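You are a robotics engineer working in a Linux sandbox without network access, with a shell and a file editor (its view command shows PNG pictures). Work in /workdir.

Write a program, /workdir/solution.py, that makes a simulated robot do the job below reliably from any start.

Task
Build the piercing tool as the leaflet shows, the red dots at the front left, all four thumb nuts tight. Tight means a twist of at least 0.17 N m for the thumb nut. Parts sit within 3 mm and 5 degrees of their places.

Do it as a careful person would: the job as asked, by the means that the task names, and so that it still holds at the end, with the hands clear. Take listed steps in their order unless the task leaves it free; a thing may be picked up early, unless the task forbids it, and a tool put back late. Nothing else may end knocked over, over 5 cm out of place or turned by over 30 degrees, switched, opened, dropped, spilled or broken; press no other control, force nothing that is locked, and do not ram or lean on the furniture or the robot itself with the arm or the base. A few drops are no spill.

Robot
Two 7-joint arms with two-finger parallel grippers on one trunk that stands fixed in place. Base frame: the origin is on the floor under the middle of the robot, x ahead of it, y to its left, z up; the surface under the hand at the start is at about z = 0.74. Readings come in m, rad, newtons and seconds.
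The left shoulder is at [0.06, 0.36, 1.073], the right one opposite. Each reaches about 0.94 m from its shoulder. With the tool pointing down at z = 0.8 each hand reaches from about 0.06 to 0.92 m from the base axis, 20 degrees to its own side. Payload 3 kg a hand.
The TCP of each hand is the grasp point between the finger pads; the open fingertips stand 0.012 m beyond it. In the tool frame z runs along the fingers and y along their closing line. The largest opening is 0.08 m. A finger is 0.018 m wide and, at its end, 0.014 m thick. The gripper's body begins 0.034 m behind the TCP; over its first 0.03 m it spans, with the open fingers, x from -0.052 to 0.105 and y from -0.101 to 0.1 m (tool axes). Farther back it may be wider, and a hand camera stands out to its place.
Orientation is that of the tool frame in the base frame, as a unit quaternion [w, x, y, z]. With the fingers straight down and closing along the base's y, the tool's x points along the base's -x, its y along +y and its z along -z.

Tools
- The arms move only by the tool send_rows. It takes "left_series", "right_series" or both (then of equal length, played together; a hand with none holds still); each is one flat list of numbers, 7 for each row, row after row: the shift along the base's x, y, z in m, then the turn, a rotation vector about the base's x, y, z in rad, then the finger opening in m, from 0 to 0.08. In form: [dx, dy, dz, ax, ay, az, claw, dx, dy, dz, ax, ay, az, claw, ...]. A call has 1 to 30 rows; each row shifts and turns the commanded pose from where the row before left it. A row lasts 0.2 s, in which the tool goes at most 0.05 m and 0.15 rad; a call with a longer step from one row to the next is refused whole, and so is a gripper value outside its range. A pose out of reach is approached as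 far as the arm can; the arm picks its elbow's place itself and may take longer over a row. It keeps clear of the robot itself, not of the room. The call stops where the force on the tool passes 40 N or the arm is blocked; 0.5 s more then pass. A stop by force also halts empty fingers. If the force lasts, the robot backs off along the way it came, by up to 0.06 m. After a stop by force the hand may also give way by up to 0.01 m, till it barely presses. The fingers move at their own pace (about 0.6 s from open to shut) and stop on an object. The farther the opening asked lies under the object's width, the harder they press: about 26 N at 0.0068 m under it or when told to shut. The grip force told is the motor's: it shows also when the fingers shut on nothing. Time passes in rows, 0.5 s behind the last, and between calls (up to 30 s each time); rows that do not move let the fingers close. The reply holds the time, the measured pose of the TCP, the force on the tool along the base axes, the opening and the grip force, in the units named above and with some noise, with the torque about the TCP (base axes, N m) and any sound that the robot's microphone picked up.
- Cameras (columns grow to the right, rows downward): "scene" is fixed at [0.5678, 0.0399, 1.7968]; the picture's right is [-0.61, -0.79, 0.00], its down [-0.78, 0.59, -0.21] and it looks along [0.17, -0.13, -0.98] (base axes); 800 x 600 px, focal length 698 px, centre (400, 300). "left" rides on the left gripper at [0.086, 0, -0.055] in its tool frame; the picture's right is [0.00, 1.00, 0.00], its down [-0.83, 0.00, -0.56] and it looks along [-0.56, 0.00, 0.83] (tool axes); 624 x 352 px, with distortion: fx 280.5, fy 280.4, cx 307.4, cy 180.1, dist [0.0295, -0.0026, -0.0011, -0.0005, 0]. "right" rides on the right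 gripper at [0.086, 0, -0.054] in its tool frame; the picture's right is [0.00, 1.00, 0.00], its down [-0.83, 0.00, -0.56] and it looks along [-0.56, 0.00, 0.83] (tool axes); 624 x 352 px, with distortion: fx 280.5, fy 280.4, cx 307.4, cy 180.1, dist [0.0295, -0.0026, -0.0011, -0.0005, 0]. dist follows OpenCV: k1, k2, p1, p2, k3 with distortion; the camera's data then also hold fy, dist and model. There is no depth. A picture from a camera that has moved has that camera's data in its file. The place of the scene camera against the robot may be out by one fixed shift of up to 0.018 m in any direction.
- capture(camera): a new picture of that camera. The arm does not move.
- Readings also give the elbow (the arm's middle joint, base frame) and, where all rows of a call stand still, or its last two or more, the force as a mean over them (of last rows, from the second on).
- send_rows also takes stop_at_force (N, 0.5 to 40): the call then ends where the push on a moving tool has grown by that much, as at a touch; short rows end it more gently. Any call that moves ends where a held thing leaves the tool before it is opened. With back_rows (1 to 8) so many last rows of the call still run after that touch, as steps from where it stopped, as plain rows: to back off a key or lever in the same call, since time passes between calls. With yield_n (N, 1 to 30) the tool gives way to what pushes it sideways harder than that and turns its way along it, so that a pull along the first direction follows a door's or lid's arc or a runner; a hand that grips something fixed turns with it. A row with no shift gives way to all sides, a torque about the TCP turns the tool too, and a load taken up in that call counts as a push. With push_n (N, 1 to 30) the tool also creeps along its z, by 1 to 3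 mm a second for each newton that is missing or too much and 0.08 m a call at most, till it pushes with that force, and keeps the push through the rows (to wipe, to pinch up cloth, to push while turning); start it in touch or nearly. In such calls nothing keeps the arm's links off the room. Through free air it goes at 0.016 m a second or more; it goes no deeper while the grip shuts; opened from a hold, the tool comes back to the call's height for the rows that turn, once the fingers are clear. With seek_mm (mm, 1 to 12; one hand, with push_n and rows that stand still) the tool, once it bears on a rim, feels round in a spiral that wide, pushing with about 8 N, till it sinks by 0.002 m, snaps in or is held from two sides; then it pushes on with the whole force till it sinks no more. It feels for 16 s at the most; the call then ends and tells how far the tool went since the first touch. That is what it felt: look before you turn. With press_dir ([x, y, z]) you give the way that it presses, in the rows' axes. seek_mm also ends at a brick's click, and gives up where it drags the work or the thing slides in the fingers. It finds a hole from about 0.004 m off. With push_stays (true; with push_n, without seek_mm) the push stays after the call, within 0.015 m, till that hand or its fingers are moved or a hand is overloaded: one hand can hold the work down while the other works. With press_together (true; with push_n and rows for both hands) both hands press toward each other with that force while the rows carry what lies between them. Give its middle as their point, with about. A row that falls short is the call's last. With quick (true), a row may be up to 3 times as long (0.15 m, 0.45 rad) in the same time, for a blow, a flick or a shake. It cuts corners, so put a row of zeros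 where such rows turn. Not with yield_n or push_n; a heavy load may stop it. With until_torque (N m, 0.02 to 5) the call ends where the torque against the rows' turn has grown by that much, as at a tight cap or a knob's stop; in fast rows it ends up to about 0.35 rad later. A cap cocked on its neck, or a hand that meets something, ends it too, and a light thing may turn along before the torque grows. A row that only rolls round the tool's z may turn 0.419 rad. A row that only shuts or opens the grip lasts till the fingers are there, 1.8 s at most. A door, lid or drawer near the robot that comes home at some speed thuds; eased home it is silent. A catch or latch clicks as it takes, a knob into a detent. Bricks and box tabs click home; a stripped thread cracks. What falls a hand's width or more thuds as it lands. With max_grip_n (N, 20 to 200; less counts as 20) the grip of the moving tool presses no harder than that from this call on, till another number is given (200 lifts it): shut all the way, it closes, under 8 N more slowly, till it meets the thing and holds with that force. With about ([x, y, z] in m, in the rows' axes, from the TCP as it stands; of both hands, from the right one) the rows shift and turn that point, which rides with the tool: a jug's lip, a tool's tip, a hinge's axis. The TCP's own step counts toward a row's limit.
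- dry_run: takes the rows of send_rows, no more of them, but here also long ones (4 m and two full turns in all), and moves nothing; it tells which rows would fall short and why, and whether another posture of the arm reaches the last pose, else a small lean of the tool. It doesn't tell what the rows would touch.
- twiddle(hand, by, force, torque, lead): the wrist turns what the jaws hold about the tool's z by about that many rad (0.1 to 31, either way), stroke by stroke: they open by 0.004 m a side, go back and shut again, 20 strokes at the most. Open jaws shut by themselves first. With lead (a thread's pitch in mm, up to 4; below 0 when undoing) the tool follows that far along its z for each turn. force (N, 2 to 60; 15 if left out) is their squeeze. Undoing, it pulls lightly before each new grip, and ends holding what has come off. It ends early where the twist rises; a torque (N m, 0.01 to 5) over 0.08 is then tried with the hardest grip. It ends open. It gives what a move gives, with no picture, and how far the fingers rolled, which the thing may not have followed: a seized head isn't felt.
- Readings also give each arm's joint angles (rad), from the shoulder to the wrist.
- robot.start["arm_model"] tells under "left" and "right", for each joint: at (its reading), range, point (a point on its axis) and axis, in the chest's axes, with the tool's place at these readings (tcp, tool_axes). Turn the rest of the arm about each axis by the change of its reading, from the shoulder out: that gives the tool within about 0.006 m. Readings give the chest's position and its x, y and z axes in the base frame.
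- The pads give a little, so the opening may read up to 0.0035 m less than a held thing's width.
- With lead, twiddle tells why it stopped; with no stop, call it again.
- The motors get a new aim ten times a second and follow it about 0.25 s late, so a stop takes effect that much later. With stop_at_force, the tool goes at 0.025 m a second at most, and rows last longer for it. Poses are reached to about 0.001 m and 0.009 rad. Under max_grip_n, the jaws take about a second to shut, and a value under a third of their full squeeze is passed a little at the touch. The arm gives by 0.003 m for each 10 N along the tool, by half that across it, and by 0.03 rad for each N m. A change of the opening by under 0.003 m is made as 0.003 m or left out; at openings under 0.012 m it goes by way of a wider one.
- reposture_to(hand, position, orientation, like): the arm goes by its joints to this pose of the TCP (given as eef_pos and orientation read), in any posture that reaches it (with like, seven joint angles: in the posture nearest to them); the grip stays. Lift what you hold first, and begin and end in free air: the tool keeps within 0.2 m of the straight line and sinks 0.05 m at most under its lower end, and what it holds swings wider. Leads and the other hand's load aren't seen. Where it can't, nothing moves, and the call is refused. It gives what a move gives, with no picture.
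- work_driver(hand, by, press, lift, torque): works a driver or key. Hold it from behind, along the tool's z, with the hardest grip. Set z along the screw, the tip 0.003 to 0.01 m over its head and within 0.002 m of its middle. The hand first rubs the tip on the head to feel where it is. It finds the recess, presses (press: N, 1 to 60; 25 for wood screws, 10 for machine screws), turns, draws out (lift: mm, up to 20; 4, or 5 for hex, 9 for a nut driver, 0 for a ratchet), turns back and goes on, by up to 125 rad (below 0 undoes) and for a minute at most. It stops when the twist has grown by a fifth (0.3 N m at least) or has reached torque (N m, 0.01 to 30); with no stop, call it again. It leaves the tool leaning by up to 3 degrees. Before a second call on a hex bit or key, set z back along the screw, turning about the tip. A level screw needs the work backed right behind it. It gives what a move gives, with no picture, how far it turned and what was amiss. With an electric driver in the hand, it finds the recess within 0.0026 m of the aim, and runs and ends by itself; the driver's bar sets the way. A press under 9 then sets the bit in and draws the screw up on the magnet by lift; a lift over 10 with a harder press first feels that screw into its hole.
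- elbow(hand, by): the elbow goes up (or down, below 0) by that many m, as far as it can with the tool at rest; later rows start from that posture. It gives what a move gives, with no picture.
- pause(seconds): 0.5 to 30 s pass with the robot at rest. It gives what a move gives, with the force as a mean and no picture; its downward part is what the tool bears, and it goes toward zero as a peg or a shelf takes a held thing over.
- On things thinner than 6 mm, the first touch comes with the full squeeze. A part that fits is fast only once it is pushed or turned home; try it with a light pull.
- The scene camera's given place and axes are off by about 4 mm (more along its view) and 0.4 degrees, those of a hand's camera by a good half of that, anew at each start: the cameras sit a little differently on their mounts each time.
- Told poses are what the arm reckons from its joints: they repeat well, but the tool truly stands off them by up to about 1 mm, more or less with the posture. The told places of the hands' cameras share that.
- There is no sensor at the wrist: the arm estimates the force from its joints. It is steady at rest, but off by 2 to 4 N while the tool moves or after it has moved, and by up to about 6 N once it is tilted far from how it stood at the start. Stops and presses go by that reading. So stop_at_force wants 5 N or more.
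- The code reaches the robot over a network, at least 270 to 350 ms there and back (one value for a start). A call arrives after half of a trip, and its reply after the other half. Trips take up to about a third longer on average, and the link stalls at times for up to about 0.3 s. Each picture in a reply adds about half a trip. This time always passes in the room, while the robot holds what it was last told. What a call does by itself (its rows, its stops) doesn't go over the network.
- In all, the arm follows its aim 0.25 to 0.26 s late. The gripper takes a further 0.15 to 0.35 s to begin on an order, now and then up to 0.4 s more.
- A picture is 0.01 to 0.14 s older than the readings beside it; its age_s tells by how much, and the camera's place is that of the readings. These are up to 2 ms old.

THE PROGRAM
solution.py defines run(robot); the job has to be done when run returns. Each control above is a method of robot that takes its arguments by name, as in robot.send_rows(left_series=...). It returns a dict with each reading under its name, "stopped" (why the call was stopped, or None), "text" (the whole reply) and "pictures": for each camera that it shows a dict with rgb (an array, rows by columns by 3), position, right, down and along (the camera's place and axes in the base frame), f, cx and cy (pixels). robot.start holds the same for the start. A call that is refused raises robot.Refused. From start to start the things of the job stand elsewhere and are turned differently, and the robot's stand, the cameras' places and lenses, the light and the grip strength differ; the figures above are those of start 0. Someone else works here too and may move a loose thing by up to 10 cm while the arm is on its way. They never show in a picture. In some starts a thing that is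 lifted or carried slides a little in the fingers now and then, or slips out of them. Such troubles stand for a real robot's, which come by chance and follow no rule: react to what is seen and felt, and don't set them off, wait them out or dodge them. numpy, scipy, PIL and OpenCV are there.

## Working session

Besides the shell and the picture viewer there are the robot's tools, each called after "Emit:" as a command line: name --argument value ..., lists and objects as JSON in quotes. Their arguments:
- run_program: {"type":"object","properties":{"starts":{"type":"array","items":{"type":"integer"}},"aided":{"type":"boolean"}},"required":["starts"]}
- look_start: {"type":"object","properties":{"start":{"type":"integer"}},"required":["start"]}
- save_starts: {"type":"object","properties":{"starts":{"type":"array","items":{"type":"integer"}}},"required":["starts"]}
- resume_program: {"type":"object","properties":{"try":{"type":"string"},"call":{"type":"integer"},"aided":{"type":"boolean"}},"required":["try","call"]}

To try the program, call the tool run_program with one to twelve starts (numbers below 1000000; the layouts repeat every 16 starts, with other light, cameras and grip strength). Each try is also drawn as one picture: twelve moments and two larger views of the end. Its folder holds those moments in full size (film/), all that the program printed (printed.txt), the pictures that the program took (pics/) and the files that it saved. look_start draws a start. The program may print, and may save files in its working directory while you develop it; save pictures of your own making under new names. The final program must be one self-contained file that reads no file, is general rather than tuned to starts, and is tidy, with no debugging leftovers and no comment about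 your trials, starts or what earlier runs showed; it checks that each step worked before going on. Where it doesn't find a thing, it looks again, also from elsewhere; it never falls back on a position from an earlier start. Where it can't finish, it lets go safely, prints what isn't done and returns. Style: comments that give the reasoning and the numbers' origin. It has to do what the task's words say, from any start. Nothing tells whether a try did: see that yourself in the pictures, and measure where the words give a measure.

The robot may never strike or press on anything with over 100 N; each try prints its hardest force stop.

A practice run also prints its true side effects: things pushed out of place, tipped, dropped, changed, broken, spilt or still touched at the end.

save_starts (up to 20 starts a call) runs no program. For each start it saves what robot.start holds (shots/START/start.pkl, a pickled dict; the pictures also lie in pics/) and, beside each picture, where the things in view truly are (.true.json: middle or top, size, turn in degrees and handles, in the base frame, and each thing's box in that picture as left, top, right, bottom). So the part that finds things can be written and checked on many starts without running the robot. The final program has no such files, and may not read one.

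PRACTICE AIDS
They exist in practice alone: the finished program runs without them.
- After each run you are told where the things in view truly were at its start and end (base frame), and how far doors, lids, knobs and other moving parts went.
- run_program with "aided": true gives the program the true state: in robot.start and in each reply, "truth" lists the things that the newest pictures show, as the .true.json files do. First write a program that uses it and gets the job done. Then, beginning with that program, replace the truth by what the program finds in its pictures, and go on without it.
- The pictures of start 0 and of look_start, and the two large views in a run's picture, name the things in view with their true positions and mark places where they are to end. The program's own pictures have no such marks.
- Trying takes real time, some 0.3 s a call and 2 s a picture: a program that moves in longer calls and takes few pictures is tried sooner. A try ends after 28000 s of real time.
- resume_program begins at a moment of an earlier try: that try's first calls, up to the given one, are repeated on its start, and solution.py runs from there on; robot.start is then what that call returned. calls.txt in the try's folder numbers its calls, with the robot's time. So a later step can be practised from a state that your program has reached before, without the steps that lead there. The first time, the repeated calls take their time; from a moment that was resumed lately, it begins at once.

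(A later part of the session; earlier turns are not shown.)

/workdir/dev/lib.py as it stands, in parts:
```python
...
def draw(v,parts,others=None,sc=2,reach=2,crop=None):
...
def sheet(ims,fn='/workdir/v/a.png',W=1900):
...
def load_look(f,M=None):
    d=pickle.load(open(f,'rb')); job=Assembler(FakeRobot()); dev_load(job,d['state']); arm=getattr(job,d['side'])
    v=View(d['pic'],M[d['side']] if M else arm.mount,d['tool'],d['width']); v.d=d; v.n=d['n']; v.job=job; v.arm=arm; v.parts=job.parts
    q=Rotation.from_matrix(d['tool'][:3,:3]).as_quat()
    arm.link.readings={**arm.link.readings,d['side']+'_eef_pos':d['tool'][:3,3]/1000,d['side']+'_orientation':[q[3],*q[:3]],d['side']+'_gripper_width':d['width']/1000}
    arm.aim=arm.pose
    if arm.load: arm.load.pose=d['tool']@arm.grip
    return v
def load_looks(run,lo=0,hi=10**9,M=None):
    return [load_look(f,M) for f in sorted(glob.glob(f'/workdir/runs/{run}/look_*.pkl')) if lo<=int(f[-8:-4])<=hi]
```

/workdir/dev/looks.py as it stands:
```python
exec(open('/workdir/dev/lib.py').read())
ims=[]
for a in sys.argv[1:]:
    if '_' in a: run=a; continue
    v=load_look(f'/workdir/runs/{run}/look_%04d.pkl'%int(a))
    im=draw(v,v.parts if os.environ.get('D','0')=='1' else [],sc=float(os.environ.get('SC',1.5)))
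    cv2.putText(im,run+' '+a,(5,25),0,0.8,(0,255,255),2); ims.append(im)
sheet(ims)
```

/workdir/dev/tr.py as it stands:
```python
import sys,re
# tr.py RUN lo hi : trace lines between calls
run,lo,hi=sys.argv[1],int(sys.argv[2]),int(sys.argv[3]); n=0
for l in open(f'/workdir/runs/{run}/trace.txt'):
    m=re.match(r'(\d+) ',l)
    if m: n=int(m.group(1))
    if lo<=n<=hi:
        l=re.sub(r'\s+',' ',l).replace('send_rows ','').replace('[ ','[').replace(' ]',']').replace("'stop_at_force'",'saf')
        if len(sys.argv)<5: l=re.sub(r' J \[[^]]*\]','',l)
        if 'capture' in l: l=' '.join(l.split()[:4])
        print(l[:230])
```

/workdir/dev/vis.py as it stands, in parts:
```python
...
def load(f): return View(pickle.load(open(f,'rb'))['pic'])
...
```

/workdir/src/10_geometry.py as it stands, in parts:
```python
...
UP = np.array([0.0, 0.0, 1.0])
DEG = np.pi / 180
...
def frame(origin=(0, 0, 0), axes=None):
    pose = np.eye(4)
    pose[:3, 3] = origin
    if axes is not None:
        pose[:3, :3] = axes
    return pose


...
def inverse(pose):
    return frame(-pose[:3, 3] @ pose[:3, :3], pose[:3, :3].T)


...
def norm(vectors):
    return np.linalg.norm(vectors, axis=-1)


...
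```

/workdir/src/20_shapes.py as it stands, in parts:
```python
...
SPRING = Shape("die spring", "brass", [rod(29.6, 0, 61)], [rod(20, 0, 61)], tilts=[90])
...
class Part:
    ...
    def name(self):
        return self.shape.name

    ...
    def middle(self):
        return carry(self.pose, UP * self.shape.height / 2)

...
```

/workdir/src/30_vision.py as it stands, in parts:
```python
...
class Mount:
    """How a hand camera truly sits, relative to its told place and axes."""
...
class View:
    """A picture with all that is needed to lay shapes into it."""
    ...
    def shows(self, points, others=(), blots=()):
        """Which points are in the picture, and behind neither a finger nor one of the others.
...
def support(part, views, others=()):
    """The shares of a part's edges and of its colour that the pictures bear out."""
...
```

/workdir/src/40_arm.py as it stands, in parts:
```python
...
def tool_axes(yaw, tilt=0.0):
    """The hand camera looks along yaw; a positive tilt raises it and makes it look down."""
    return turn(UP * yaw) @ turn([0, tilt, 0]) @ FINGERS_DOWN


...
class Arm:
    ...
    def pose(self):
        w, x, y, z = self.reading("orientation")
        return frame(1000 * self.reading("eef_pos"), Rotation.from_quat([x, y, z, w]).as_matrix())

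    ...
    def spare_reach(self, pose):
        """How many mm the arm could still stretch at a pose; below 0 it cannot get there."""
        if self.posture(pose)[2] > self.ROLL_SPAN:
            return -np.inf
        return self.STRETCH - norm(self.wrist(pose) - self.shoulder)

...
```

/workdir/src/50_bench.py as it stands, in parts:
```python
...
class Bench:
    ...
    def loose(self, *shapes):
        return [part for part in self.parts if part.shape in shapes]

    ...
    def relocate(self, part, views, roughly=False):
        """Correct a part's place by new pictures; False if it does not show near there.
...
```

Emit:
resume_program --try "034_start61" --call 269 --aided true

```text
start 61: the program ran to its end; ended at 1555 s after 494 calls; force stops 0; side effects: none; picture: runs/040_start61/film.png
truly, at the start (base frame, m): bolster middle [0.819, -0.12, 0.796], turned -98.0 degrees; die plate middle [0.904, -0.352, 0.747], turned -60.0 degrees; small die button middle [0.668, 0.15, 0.751], turned -86.0 degrees; small punch middle [0.876, 0.114, 0.773], turned -107.0 degrees; medium die button middle [0.653, 0.038, 0.751], turned -123.0 degrees; medium punch middle [0.861, 0.066, 0.773], turned -107.0 degrees; large die button middle [0.719, 0.003, 0.751], turned -101.0 degrees; large punch middle [0.891, 0.162, 0.773], turned -107.0 degrees; spacer middle [0.769, 0.059, 0.746], turned -68.0 degrees; spacer middle [0.755, 0.108, 0.746], turned -81.0 degrees; stripper plate middle [0.764, -0.365, 0.745], turned -57.0 degrees; die spring middle [0.681, 0.214, 0.77], turned -66.0 degrees; die spring middle [0.761, 0.23, 0.77], turned -99.0 degrees; punch holder middle [0.676, -0.474, 0.761], turned 2.0 degrees; backing plate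 middle [0.615, -0.343, 0.75], turned -91.0 degrees; thumb nut middle [0.694, -0.038, 0.747], turned -81.0 degrees
truly, at the end (base frame, m): 
set up die spring 90 [694. 327. 755.] call 60
  now 0 [700. 332. 770.]
set up thumb nut 90 [634. -68. 752.] call 83
  now 0 [633. -73. 748.]
set up thumb nut 50 [755. -30. 751.] call 105
  now 50 [755. -30. 751.]
set up thumb nut 50 [755. -30. 751.] call 127
setback: the thumb nut does not show where it should be
set up spacer 90 [767. 207. 749.] call 243
setback: the spacer does not show where it should be
set up spacer 90 [765. 207. 749.] call 280
setback: the spacer does not show where it should be
set up spacer 90 [766. 207. 749.] call 324
setback: the spacer does not show where it should be
set up spacer 90 [766. 207. 749.] call 365
setback: the spacer does not show where it should be
set up spacer 90 [766. 207. 749.] call 404
setback: the spacer does not show where it should be
set up spacer 90 [766. 207. 749.] call 444
setback: the spacer does not show where it should be
set up spacer 90 [766. 207. 749.] call 482
setback: the spacer does not show where it should be
eight attempts have failed
```

```bash
cd /workdir && python3 dev/tr.py 040_start61 105 150 | grep -v -E "^[0-9]+ [0-9.]+ [lr] " | cut -c1-130 | uniq -w 22 | head -50; python3 dev/tr.py 040_start61 243 256 | cut -c1-150 | head -30; ls runs/040_start61/look_02[4-6]* runs/040_start61/look_01[0-5]* | cut -c22-26 | tr '\n' ' '
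```

```text
105 775.4 reposture_to r 1 [0. 0. 0.] 0.0 {'like': [0.248, -0.145, 0.094, 2.197, 0.016, 1.091, 0.333], 'position': [0.4003, -0.449
# free ['thumb nut'] real 553 
# set_up ['thumb nut', ''] real 553 
# move_fallen ['thumb nut', '', ''] real 553 
# set_up ['large die button', ''] real 553 
# move_fallen ['large die button', '', ''] real 553 
106 775.4 dry_run l 5 [359.89 -440.03 -240.92] 80.0 -> [400. 449. 1048.9] F [0.1, 1.2, -0.2] w 80.1 0.1 {'every row is in reach': 
107 775.4 dry_run l 13 [294.81 -453.96 -239.38] 80.0 -> [400. 449. 1048.9] F [0.1, 1.2, -0.2] w 80.1 0.1 {'every row is in reach':
# take ['left', 'large die button', ''] real 554 
110 783.0 capture l
# support large die button [0.52 0.85] [755.16 -5.65 749.38] 
# put_down ['left', '', ''] real 564 
118 802.9 capture l
# measure_grip ['left', ''] real 575 
# support large die button [0.69 0.74] [692.66 -8.12 755.22] 
# grip change [0.29 0. 0.47] [-0.01 -0.41 0.01] 
125 813.5 capture l
# support large die button [0.4 0.89] [694.4 -5.63 740.] 
127 820.9 reposture_to l 1 [0. 0. 0.] 0.0 {'like': [0.152, 0.031, 0.108, 2.224, -0.005, 0.887, 0.262], 'position': [0.4006, 0.4502
# free ['thumb nut'] real 587 
# set_up ['thumb nut', ''] real 587 
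# move_fallen ['thumb nut', '', ''] real 587 
128 820.9 dry_run r 4 [356.61 419.01 -240.97] 80.0 -> [400.5 -449.4 1048.8] F [1.5, 0.4, 0.9] w 80.1 0.1 {'every row is in reach':
129 820.9 dry_run r 9 [338.16 410.56 -240.97] 80.0 -> [400.5 -449.4 1048.8] F [1.5, 0.4, 0.9] w 80.1 0.1 {'every row is in reach':
# take ['right', 'thumb nut', ''] real 587 
132 826.5 capture r
# support thumb nut [0.58 0.94] [750.33 -31.53 746.3] 
# put_down ['right', '', ''] real 596 
140 842.9 capture r
# measure_grip ['right', ''] real 605 
# support thumb nut [0.42 0.94] [743.34 -43.94 758.18] 
# grip change [-0.56 -0.02 0.02] [0. -0.26 -0.01] 
147 853.1 capture r
# support thumb nut [0.19 0.15] [750.01 -48.67 746.3] 
# SETBACK the thumb nut does not show where it should be 
# let_go ['left'] real 613 
# let_go ['right'] real 614 
243 1059.9 capture l
# free ['spacer'] real 780 
# set_up ['spacer', ''] real 780 
# move_fallen ['spacer', '', ''] real 780 
# move_fallen ['spacer', '', ''] real 780 
244 1059.9 dry_run l 5 [-33.83 20.34 -125.73] 80.0 -> [802.4 182.1 931.4] F [0.3, 1.1, 0.1] w 79.8 0.0 {'every row is in reach': ''} 
245 1059.9 dry_run l 8 [-29.17 -15.53 -125.73] 80.0 -> [802.4 182.1 931.4] F [0.3, 1.1, 0.1] w 79.8 0.0 {'every row is in reach': ''} 
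# take ['left', 'spacer', ''] real 785 
246 1074.2 l 14 [-33.83 20.34 -108.79] 80.0 -> [768.5 201.8 822.] F [0.6, 0.8, 0.4] w 79.8 0.0 
247 1075.4 l 2 [0. 0. -16.94] 80.0 -> [769.1 202.5 805.] F [0.6, -0.1, 1.7] w 79.8 0.1 
248 1075.4 capture l
# support spacer [0. 0.] [761.21 204.69 749.14] 
# support spacer [0. 0.] [761.02 205.29 749.14] 
# support spacer [0. 0.] [761.45 204.11 749.14] 
# support spacer [0. 0.] [760.9 205.91 749.14] 
# support spacer [0. 0.] [761.75 203.56 749.14] 
# support spacer [0. 0.] [760.85 206.53 749.14] 
# support spacer [0. 0.] [762.11 203.05 749.14] 
# SETBACK the spacer does not show where it should be 
# let_go ['left'] real 789 
249 1076.9 l 1 [0. 0. 0.] 80.0 -> [768.3 201.9 804.8] F [0.9, 0.7, 0.6] w 79.8 0.1 
250 1080.1 l 12 [0. 0. 95.] 80.0 -> [768.1 202.3 899.6] F [1.3, 0.0, -1.1] w 79.8 0.1 
# let_go ['right'] real 791 
251 1081.2 r 1 [0. 0. 0.] 80.0 -> [398.8 -448.6 1050.2] F [-0.8, 0.5, 1.0] w 80.1 0.0 
252 1082.2 r 1 [0. 0. 0.] 80.0 -> [398.8 -448.6 1050.2] F [-0.9, 0.5, 1.1] w 80.1 0.1 
253 1085.4 l 12 [-369.1 247.5 150.] 80.0 -> [400. 449.7 1049.4] F [0.8, -0.6, 1.2] w 79.8 0.0 
254 1088.0 reposture_to l 1 [0. 0. 0.] 0.0 {'like': [0.152, 0.031, 0.108, 2.224, -0.005, 0.887, 0.262], 'position': [0.4, 0.4497, 1.0494], 'orientatio
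255 1094.0 reposture_to r 1 [0. 0. 0.] 0.0 {'like': [0.248, -0.145, 0.094, 2.197, 0.016, 1.091, 0.333], 'position': [0.399, -0.4487, 1.0501], 'orienta
# survey [] real 799 
256 1097.4 r 9 [252.07 270.88 -113.9] 80.0 -> [650.9 -178.9 936.4] F [0.8, 1.6, 1.4] w 80.1 0.2 
_0103 _0110 _0118 _0125 _0132 _0140 _0147 _0157 _0243 _0248 _0257 _0259 _0262 _0264 _0266 _0269 
```

```bash
cd /workdir && D=1 SC=1.45 python3 dev/looks.py 040_start61 132 140 147 248; grep -n "^# \(survey\|SETBACK\)" runs/040_start61/trace.txt | head -5; python3 - <<'E'
import pickle
for n in (157,243):
    d=pickle.load(open('/workdir/runs/040_start61/look_%04d.pkl'%n,'rb')); st=pickle.loads(d['state']); print(n,[m[0] for m in st['missing']])
E
```

```text
1:# survey [] real 337
241:# SETBACK the thumb nut does not show where it should be
251:# survey [] real 620
358:# SETBACK the spacer does not show where it should be
368:# survey [] real 799
157 []
243 ['die spring']
```

View /workdir/v/a.png

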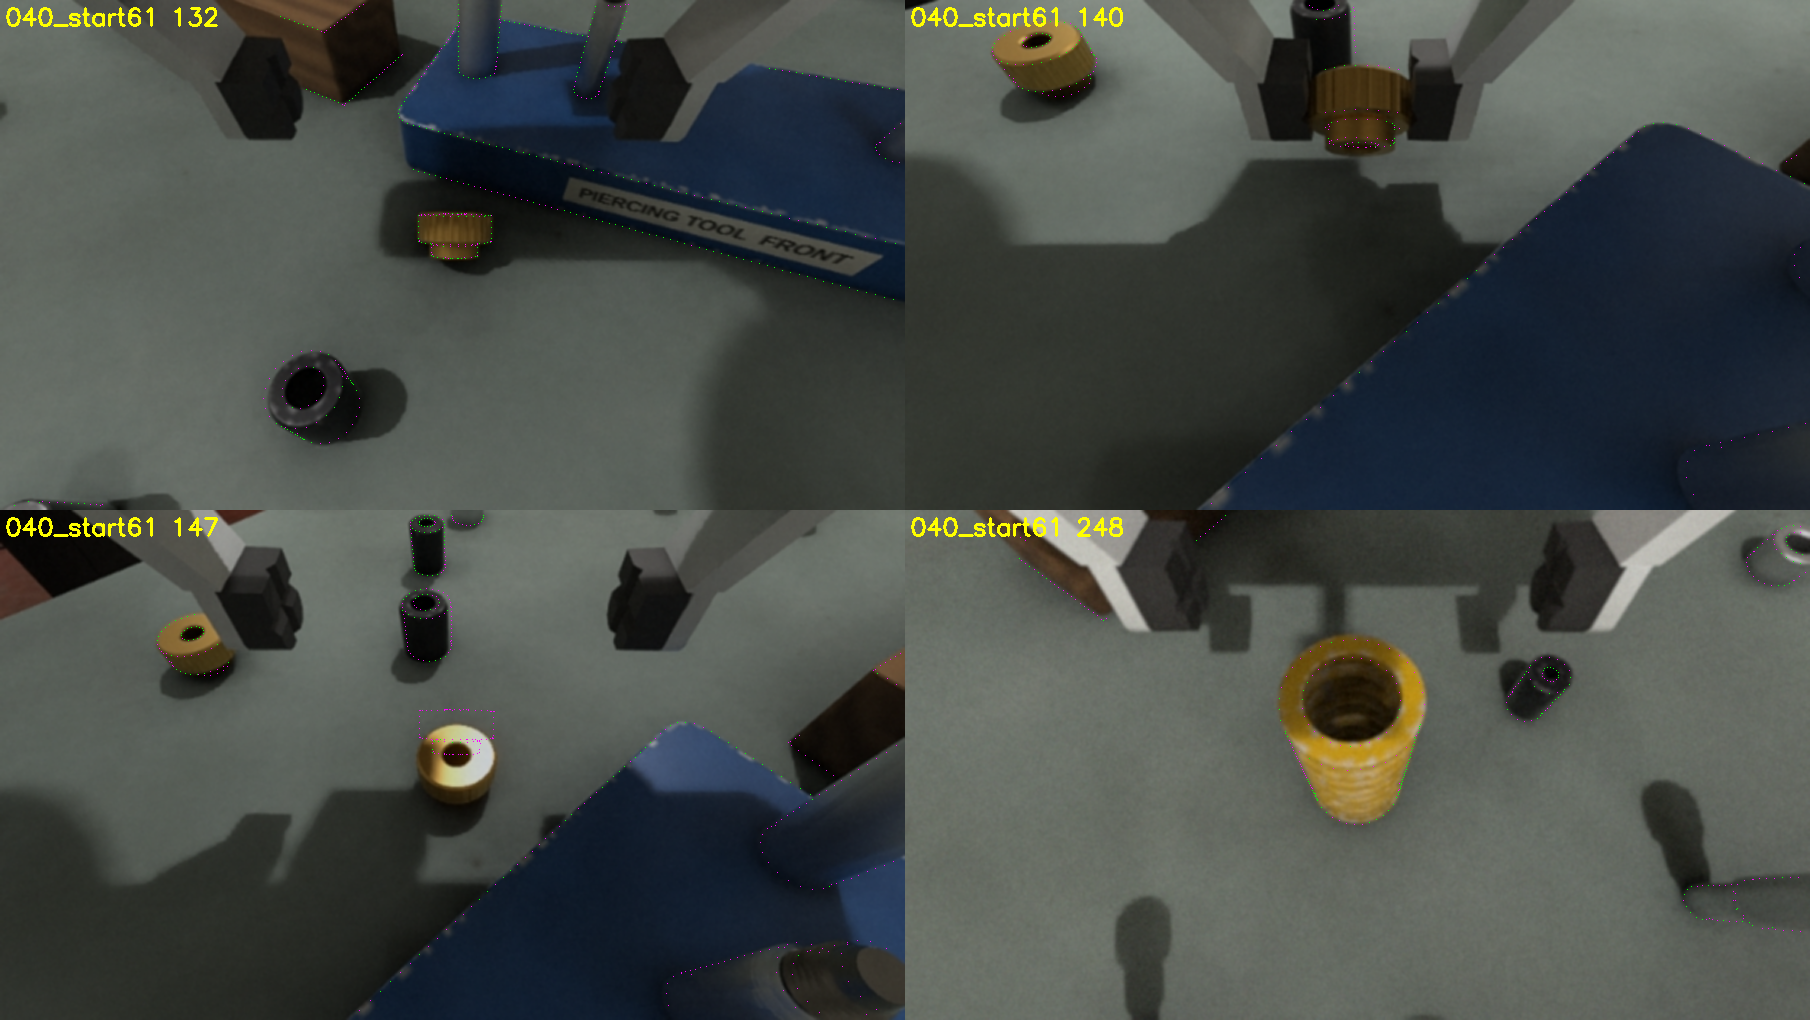

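```bash
cd /workdir && cat > dev/d4.py <<'E'
exec(open('/workdir/dev/lib.py').read())
run,lo=sys.argv[1],int(sys.argv[2])
V=load_looks(run,lo,lo+40)[:12]; job=V[0].job
for v in V: v.mount=getattr(job,v.d['side']).mount
print([v.n for v in V],[m.error for m in job.mounts])
T={}
for v in V:
    for t in v.d['truth']: T[(t['name'],tuple(t['centre']))]=t['tilt']
for p in job.parts:
    ok=job.relocate(p,V); tr=[(norm(1000*np.array(k[1])-p.middle),v) for k,v in T.items() if k[0]==p.name]
    print(p.name.ljust(18),p.middle.round(),round(p.tilt/DEG),ok,np.round(support(p,V,job.parts),2),np.round(min(tr),1) if tr else None,[round(support(p,[v],job.parts)[0],1).item() for v in V] if p.shape is SPRING else '')
sheet([draw(v,job.loose(SPRING),job.parts,sc=3,crop=20) for v in V[7:]])
E
python3 dev/d4.py 040_start61 157
```

```text
[157, 160, 163, 165, 167, 170, 173, 176, 178, 181, 184, 186] [array([ 0.84, -1.73,  3.58,  0.  , -0.  ,  0.  ]), array([-0.44,  1.87, -1.24,  0.  , -0.  , -0.  ])]
bolster            [ 819. -120.  795.] 0 True [0.72 0.85] None 
punch holder       [ 677. -474.  761.] 0 True [0.8  0.83] None 
punch stand        [875. 115. 758.] 0 True [0.47 0.99] None 
stripper plate     [ 764. -365.  745.] 0 True [0.94 0.98] None 
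die plate          [ 904. -352.  747.] 0 True [0.93 0.97] None 
backing plate      [ 615. -343.  750.] 0 True [0.7  0.82] None 
thumb nut          [ 613. -191.  748.] 0 True [0.8  0.78] None 
medium die button  [653.  38. 751.] 0 True [0.59 0.85] None 
die spring         [699. 331. 770.] 0 True [0.76 0.5 ] None [0.0, 0.0, 0.0, 0.0, 0.0, 0.0, 0.8, 0.0, 0.0, 0.1, 0.0, 0.0]
die spring         [761. 231. 771.] 0 True [0.67 0.6 ] None [0.0, 0.0, 0.0, 0.0, 0.0, 0.0, 0.6, 0.0, 0.9, 0.5, 0.7, 0.0]
thumb nut          [ 718. -203.  748.] 0 True [0.74 0.76] None 
thumb nut          [633. -72. 747.] 0 True [0.51 0.89] None 
thumb nut          [740. -40. 751.] 50 False [0.16 0.23] None 
small die button   [714. 183. 751.] 0 True [0.63 0.92] None 
large die button   [694.  -7. 751.] 0 True [0.58 0.8 ] None 
spacer             [635.  90. 746.] 0 True [0.6  0.93] None 
spacer             [766. 207. 749.] 90 True [0.66 0.64] None 
large punch        [650. 231. 768.] 0 True [0.6  0.97] None 
medium punch       [790. 319. 768.] 0 True [0.58 0.49] None 
small punch        [622. 349. 768.] 0 True [0.55 0.  ] None 
```

View /workdir/v/a.png

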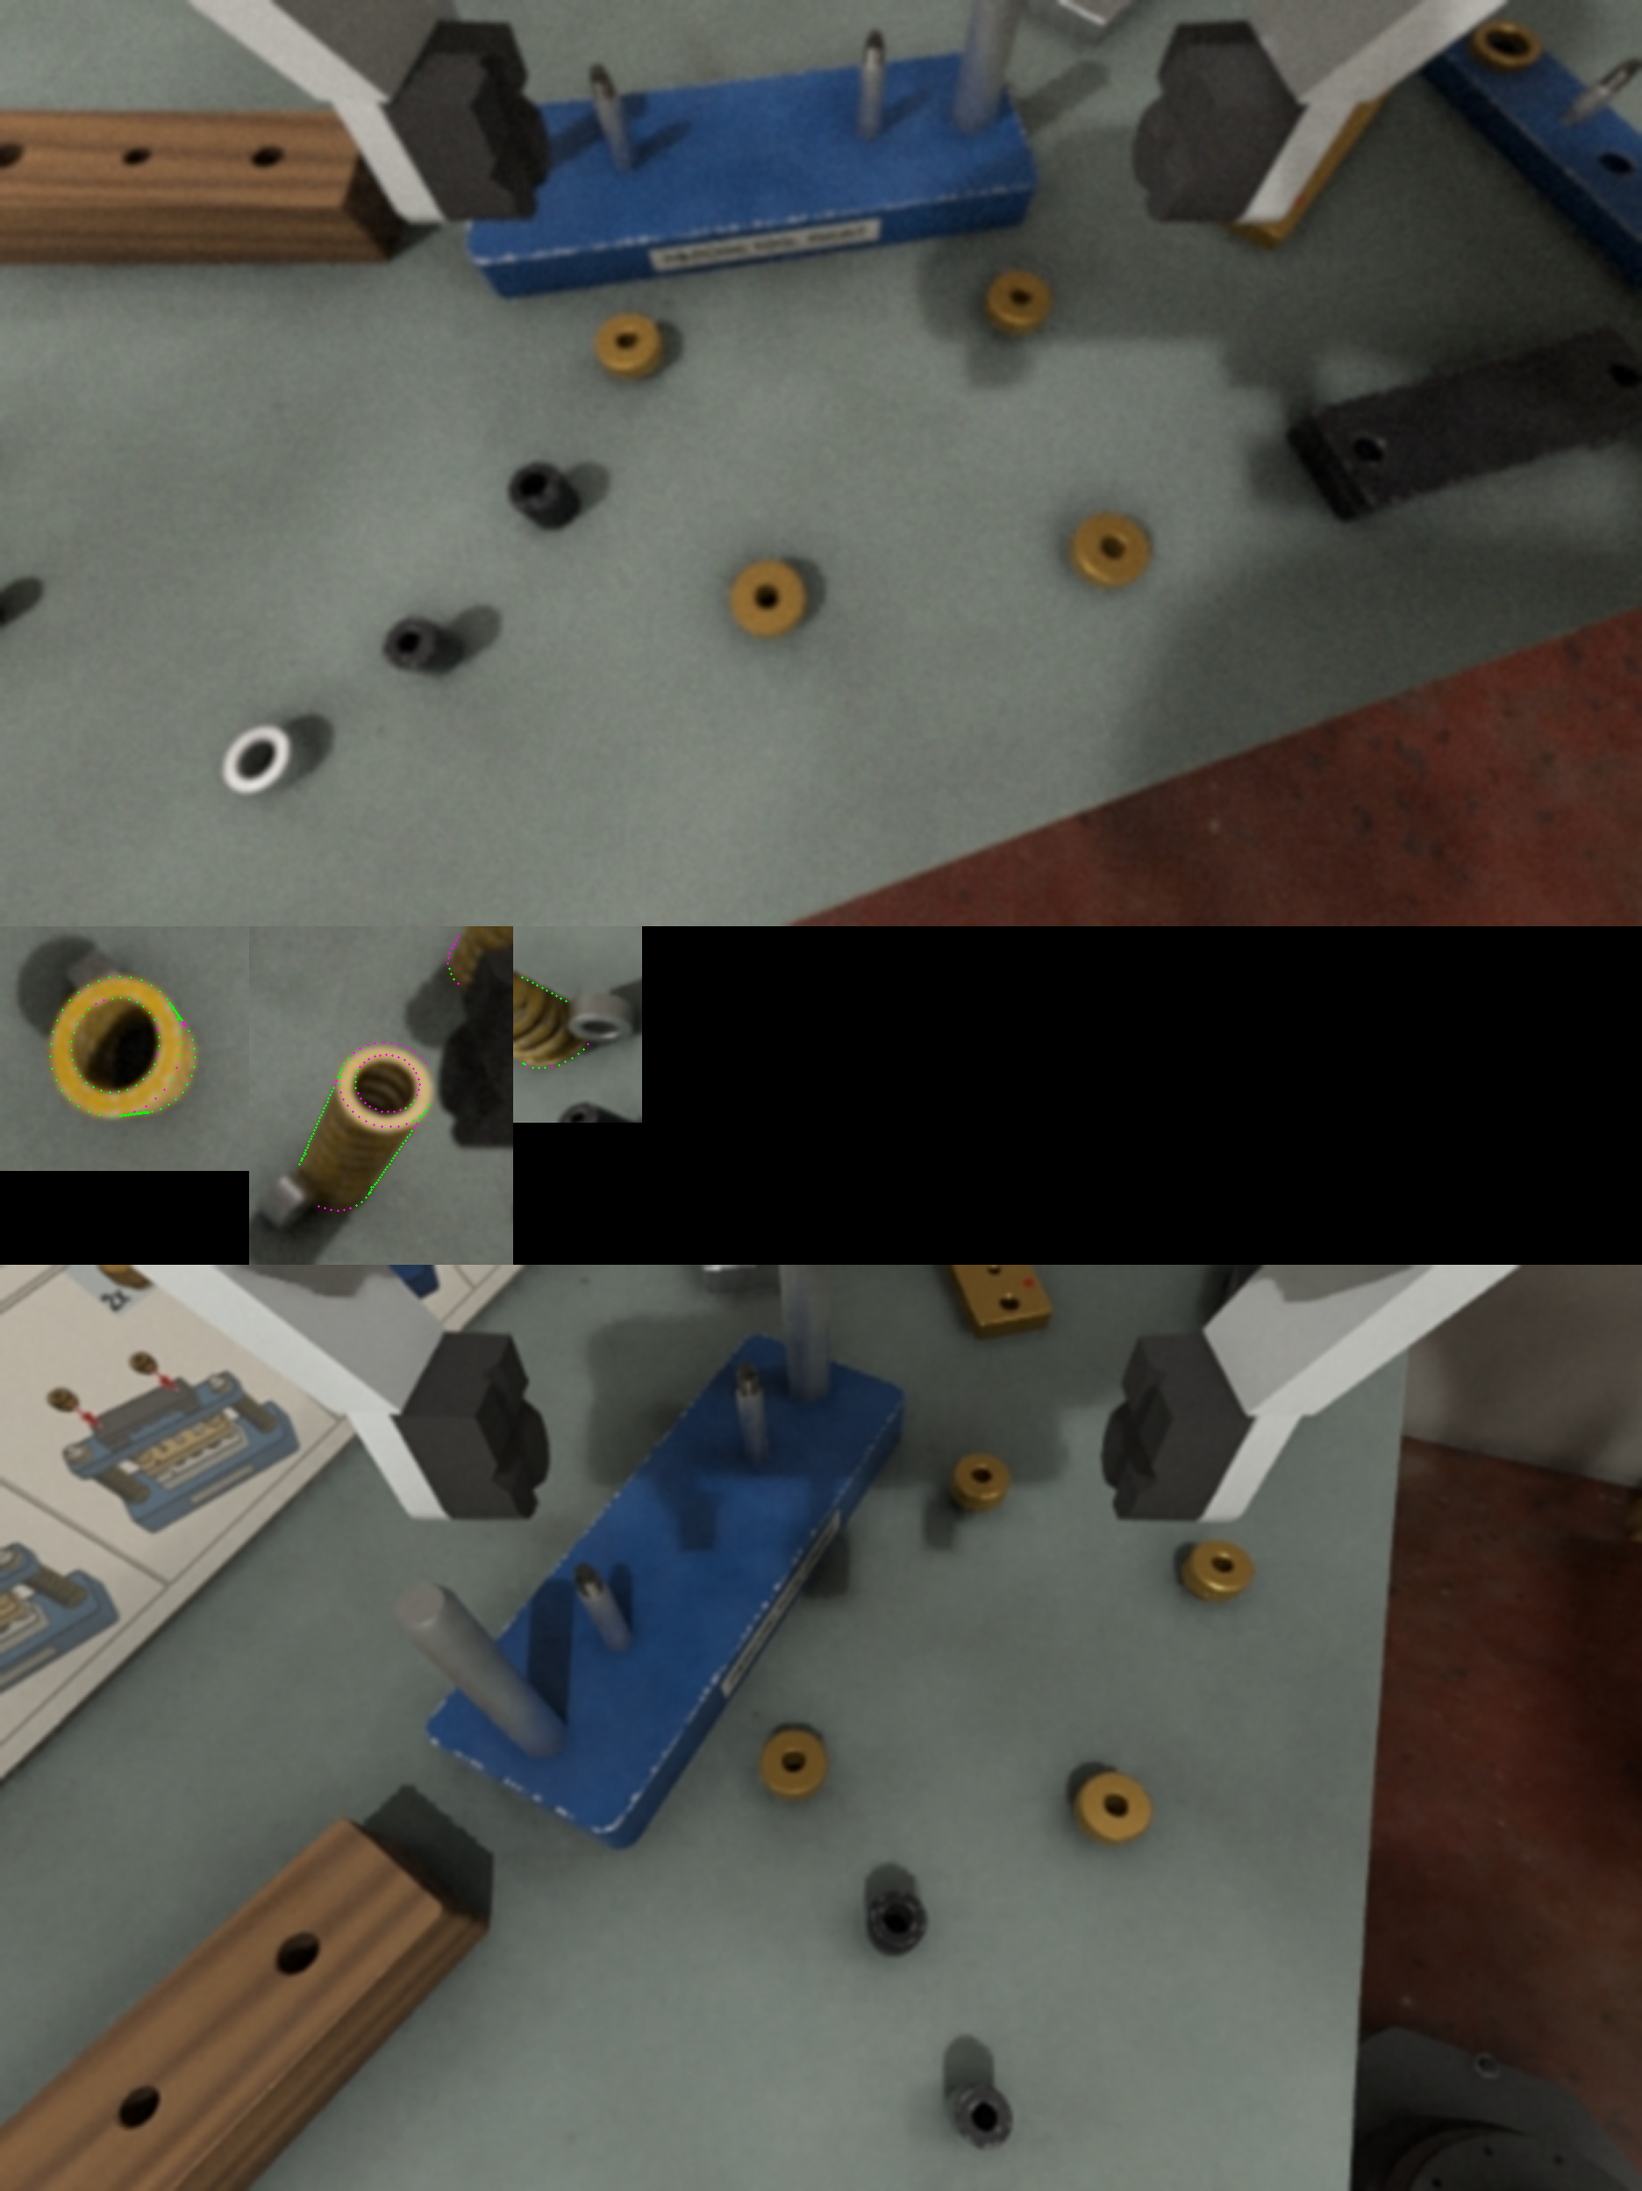

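```bash
cd /workdir && cat > dev/cov.py <<'E'
exec(open('/workdir/dev/lib.py').read())
v0=load_look('/workdir/runs/040_start61/look_0157.pkl'); job=v0.job; pic=v0.d['pic']
cam=inverse(v0.tool)@v0.told
def views(L,shift,spin):
    out=[]
    for arm in (job.right,job.left):
        for x,y,z,yaw,tilt in L[arm.side]:
            axes=tool_axes((yaw+spin)*DEG,tilt*DEG); pose=frame(np.add((x,y,z),shift)-axes@job.CAMERA,axes)
            if arm.spare_reach(pose)>5:
                v=View(pic,Mount(),pose,80); v.told=pose@cam; out.append(v)
            else: print('skip',arm.side,x,y,round(arm.spare_reach(pose)) if np.isfinite(arm.spare_reach(pose)) else 'roll')
    return out
def show(L):
    for shift,spin in [((0,0,0),0),((-20,45,-25),18),((-20,-45,-25),-18)]:
        V=views(L,shift,spin)
        for x in range(930,550,-60):
            P=np.array([(x,y,750.) for y in range(430,-680,-30)]); P2=P+UP*50
            n=sum(v.shows(P)&(norm(P-v.pose[:3,3])<430) for v in V); m=sum(v.shows(P2)&(norm(P-v.pose[:3,3])<430) for v in V)
            print(x,''.join(map(str,n.clip(0,9))),' ',''.join(map(str,m.clip(0,9))))
        print()
if __name__=='__main__':
    show(job.LOOKOUTS)
E
python3 dev/cov.py
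```

```text
930 1111222233444444443324333443422221110   0011222223323244442112333433221121110
870 1111233444576667677744534555544433110   0111233344445566655633434555543331110
810 1222334455688888787656786665544433321   0221223455568667777445645565543331111
750 2222245556668887888766788666544333311   2222225556668787667666687566543333211
690 1112244456667666686666688656643333311   1111233444666665665566687544542233211
630 1112335556666765666456566455433222211   0111222344445655433323454434433222111
570 1112222444544455443355554554433332111   0000122334432233333344322444433321000

skip left 720 -60 roll
930 0111122222233211434433344333322110000   0001111211222210100122222222211000000
870 1333333444467755554545544444432221000   0122223223323334342434433344321121000
810 2233333555677766455578866554444331110   0233333454565654433355565434422221000
750 1133433445577677667557666444443222110   0133333335554545565554564444432221000
690 2224335555677765456656666444332222100   1224335544466544345554545444332222000
630 2223335555545543556667665444433332100   1212333444434533335554444444333332000
570 1111333444333233444432433334432221100   1111223334333233322111122222221111000

skip right 700 40 roll
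skip left 720 -60 -7
930 0011111122222222211122211333333322111   0000111111110000111111210112232112111
870 0111222223335455542444434654454422222   0001221222334244421223223434434421111
810 1122223334456644555544557665555433333   0111223322444644543334444565443223222
750 0011123334445555545554555545565433332   0000113333444444333354435444553333221
690 0001333334445455665544456667665333331   0000122233343454443444225566664333221
630 0001222234444445544355466677755333321   0000222222233334433323336666633332211
570 0001111122222233333433344555642222211   0000111111122122222333334333121112111
```

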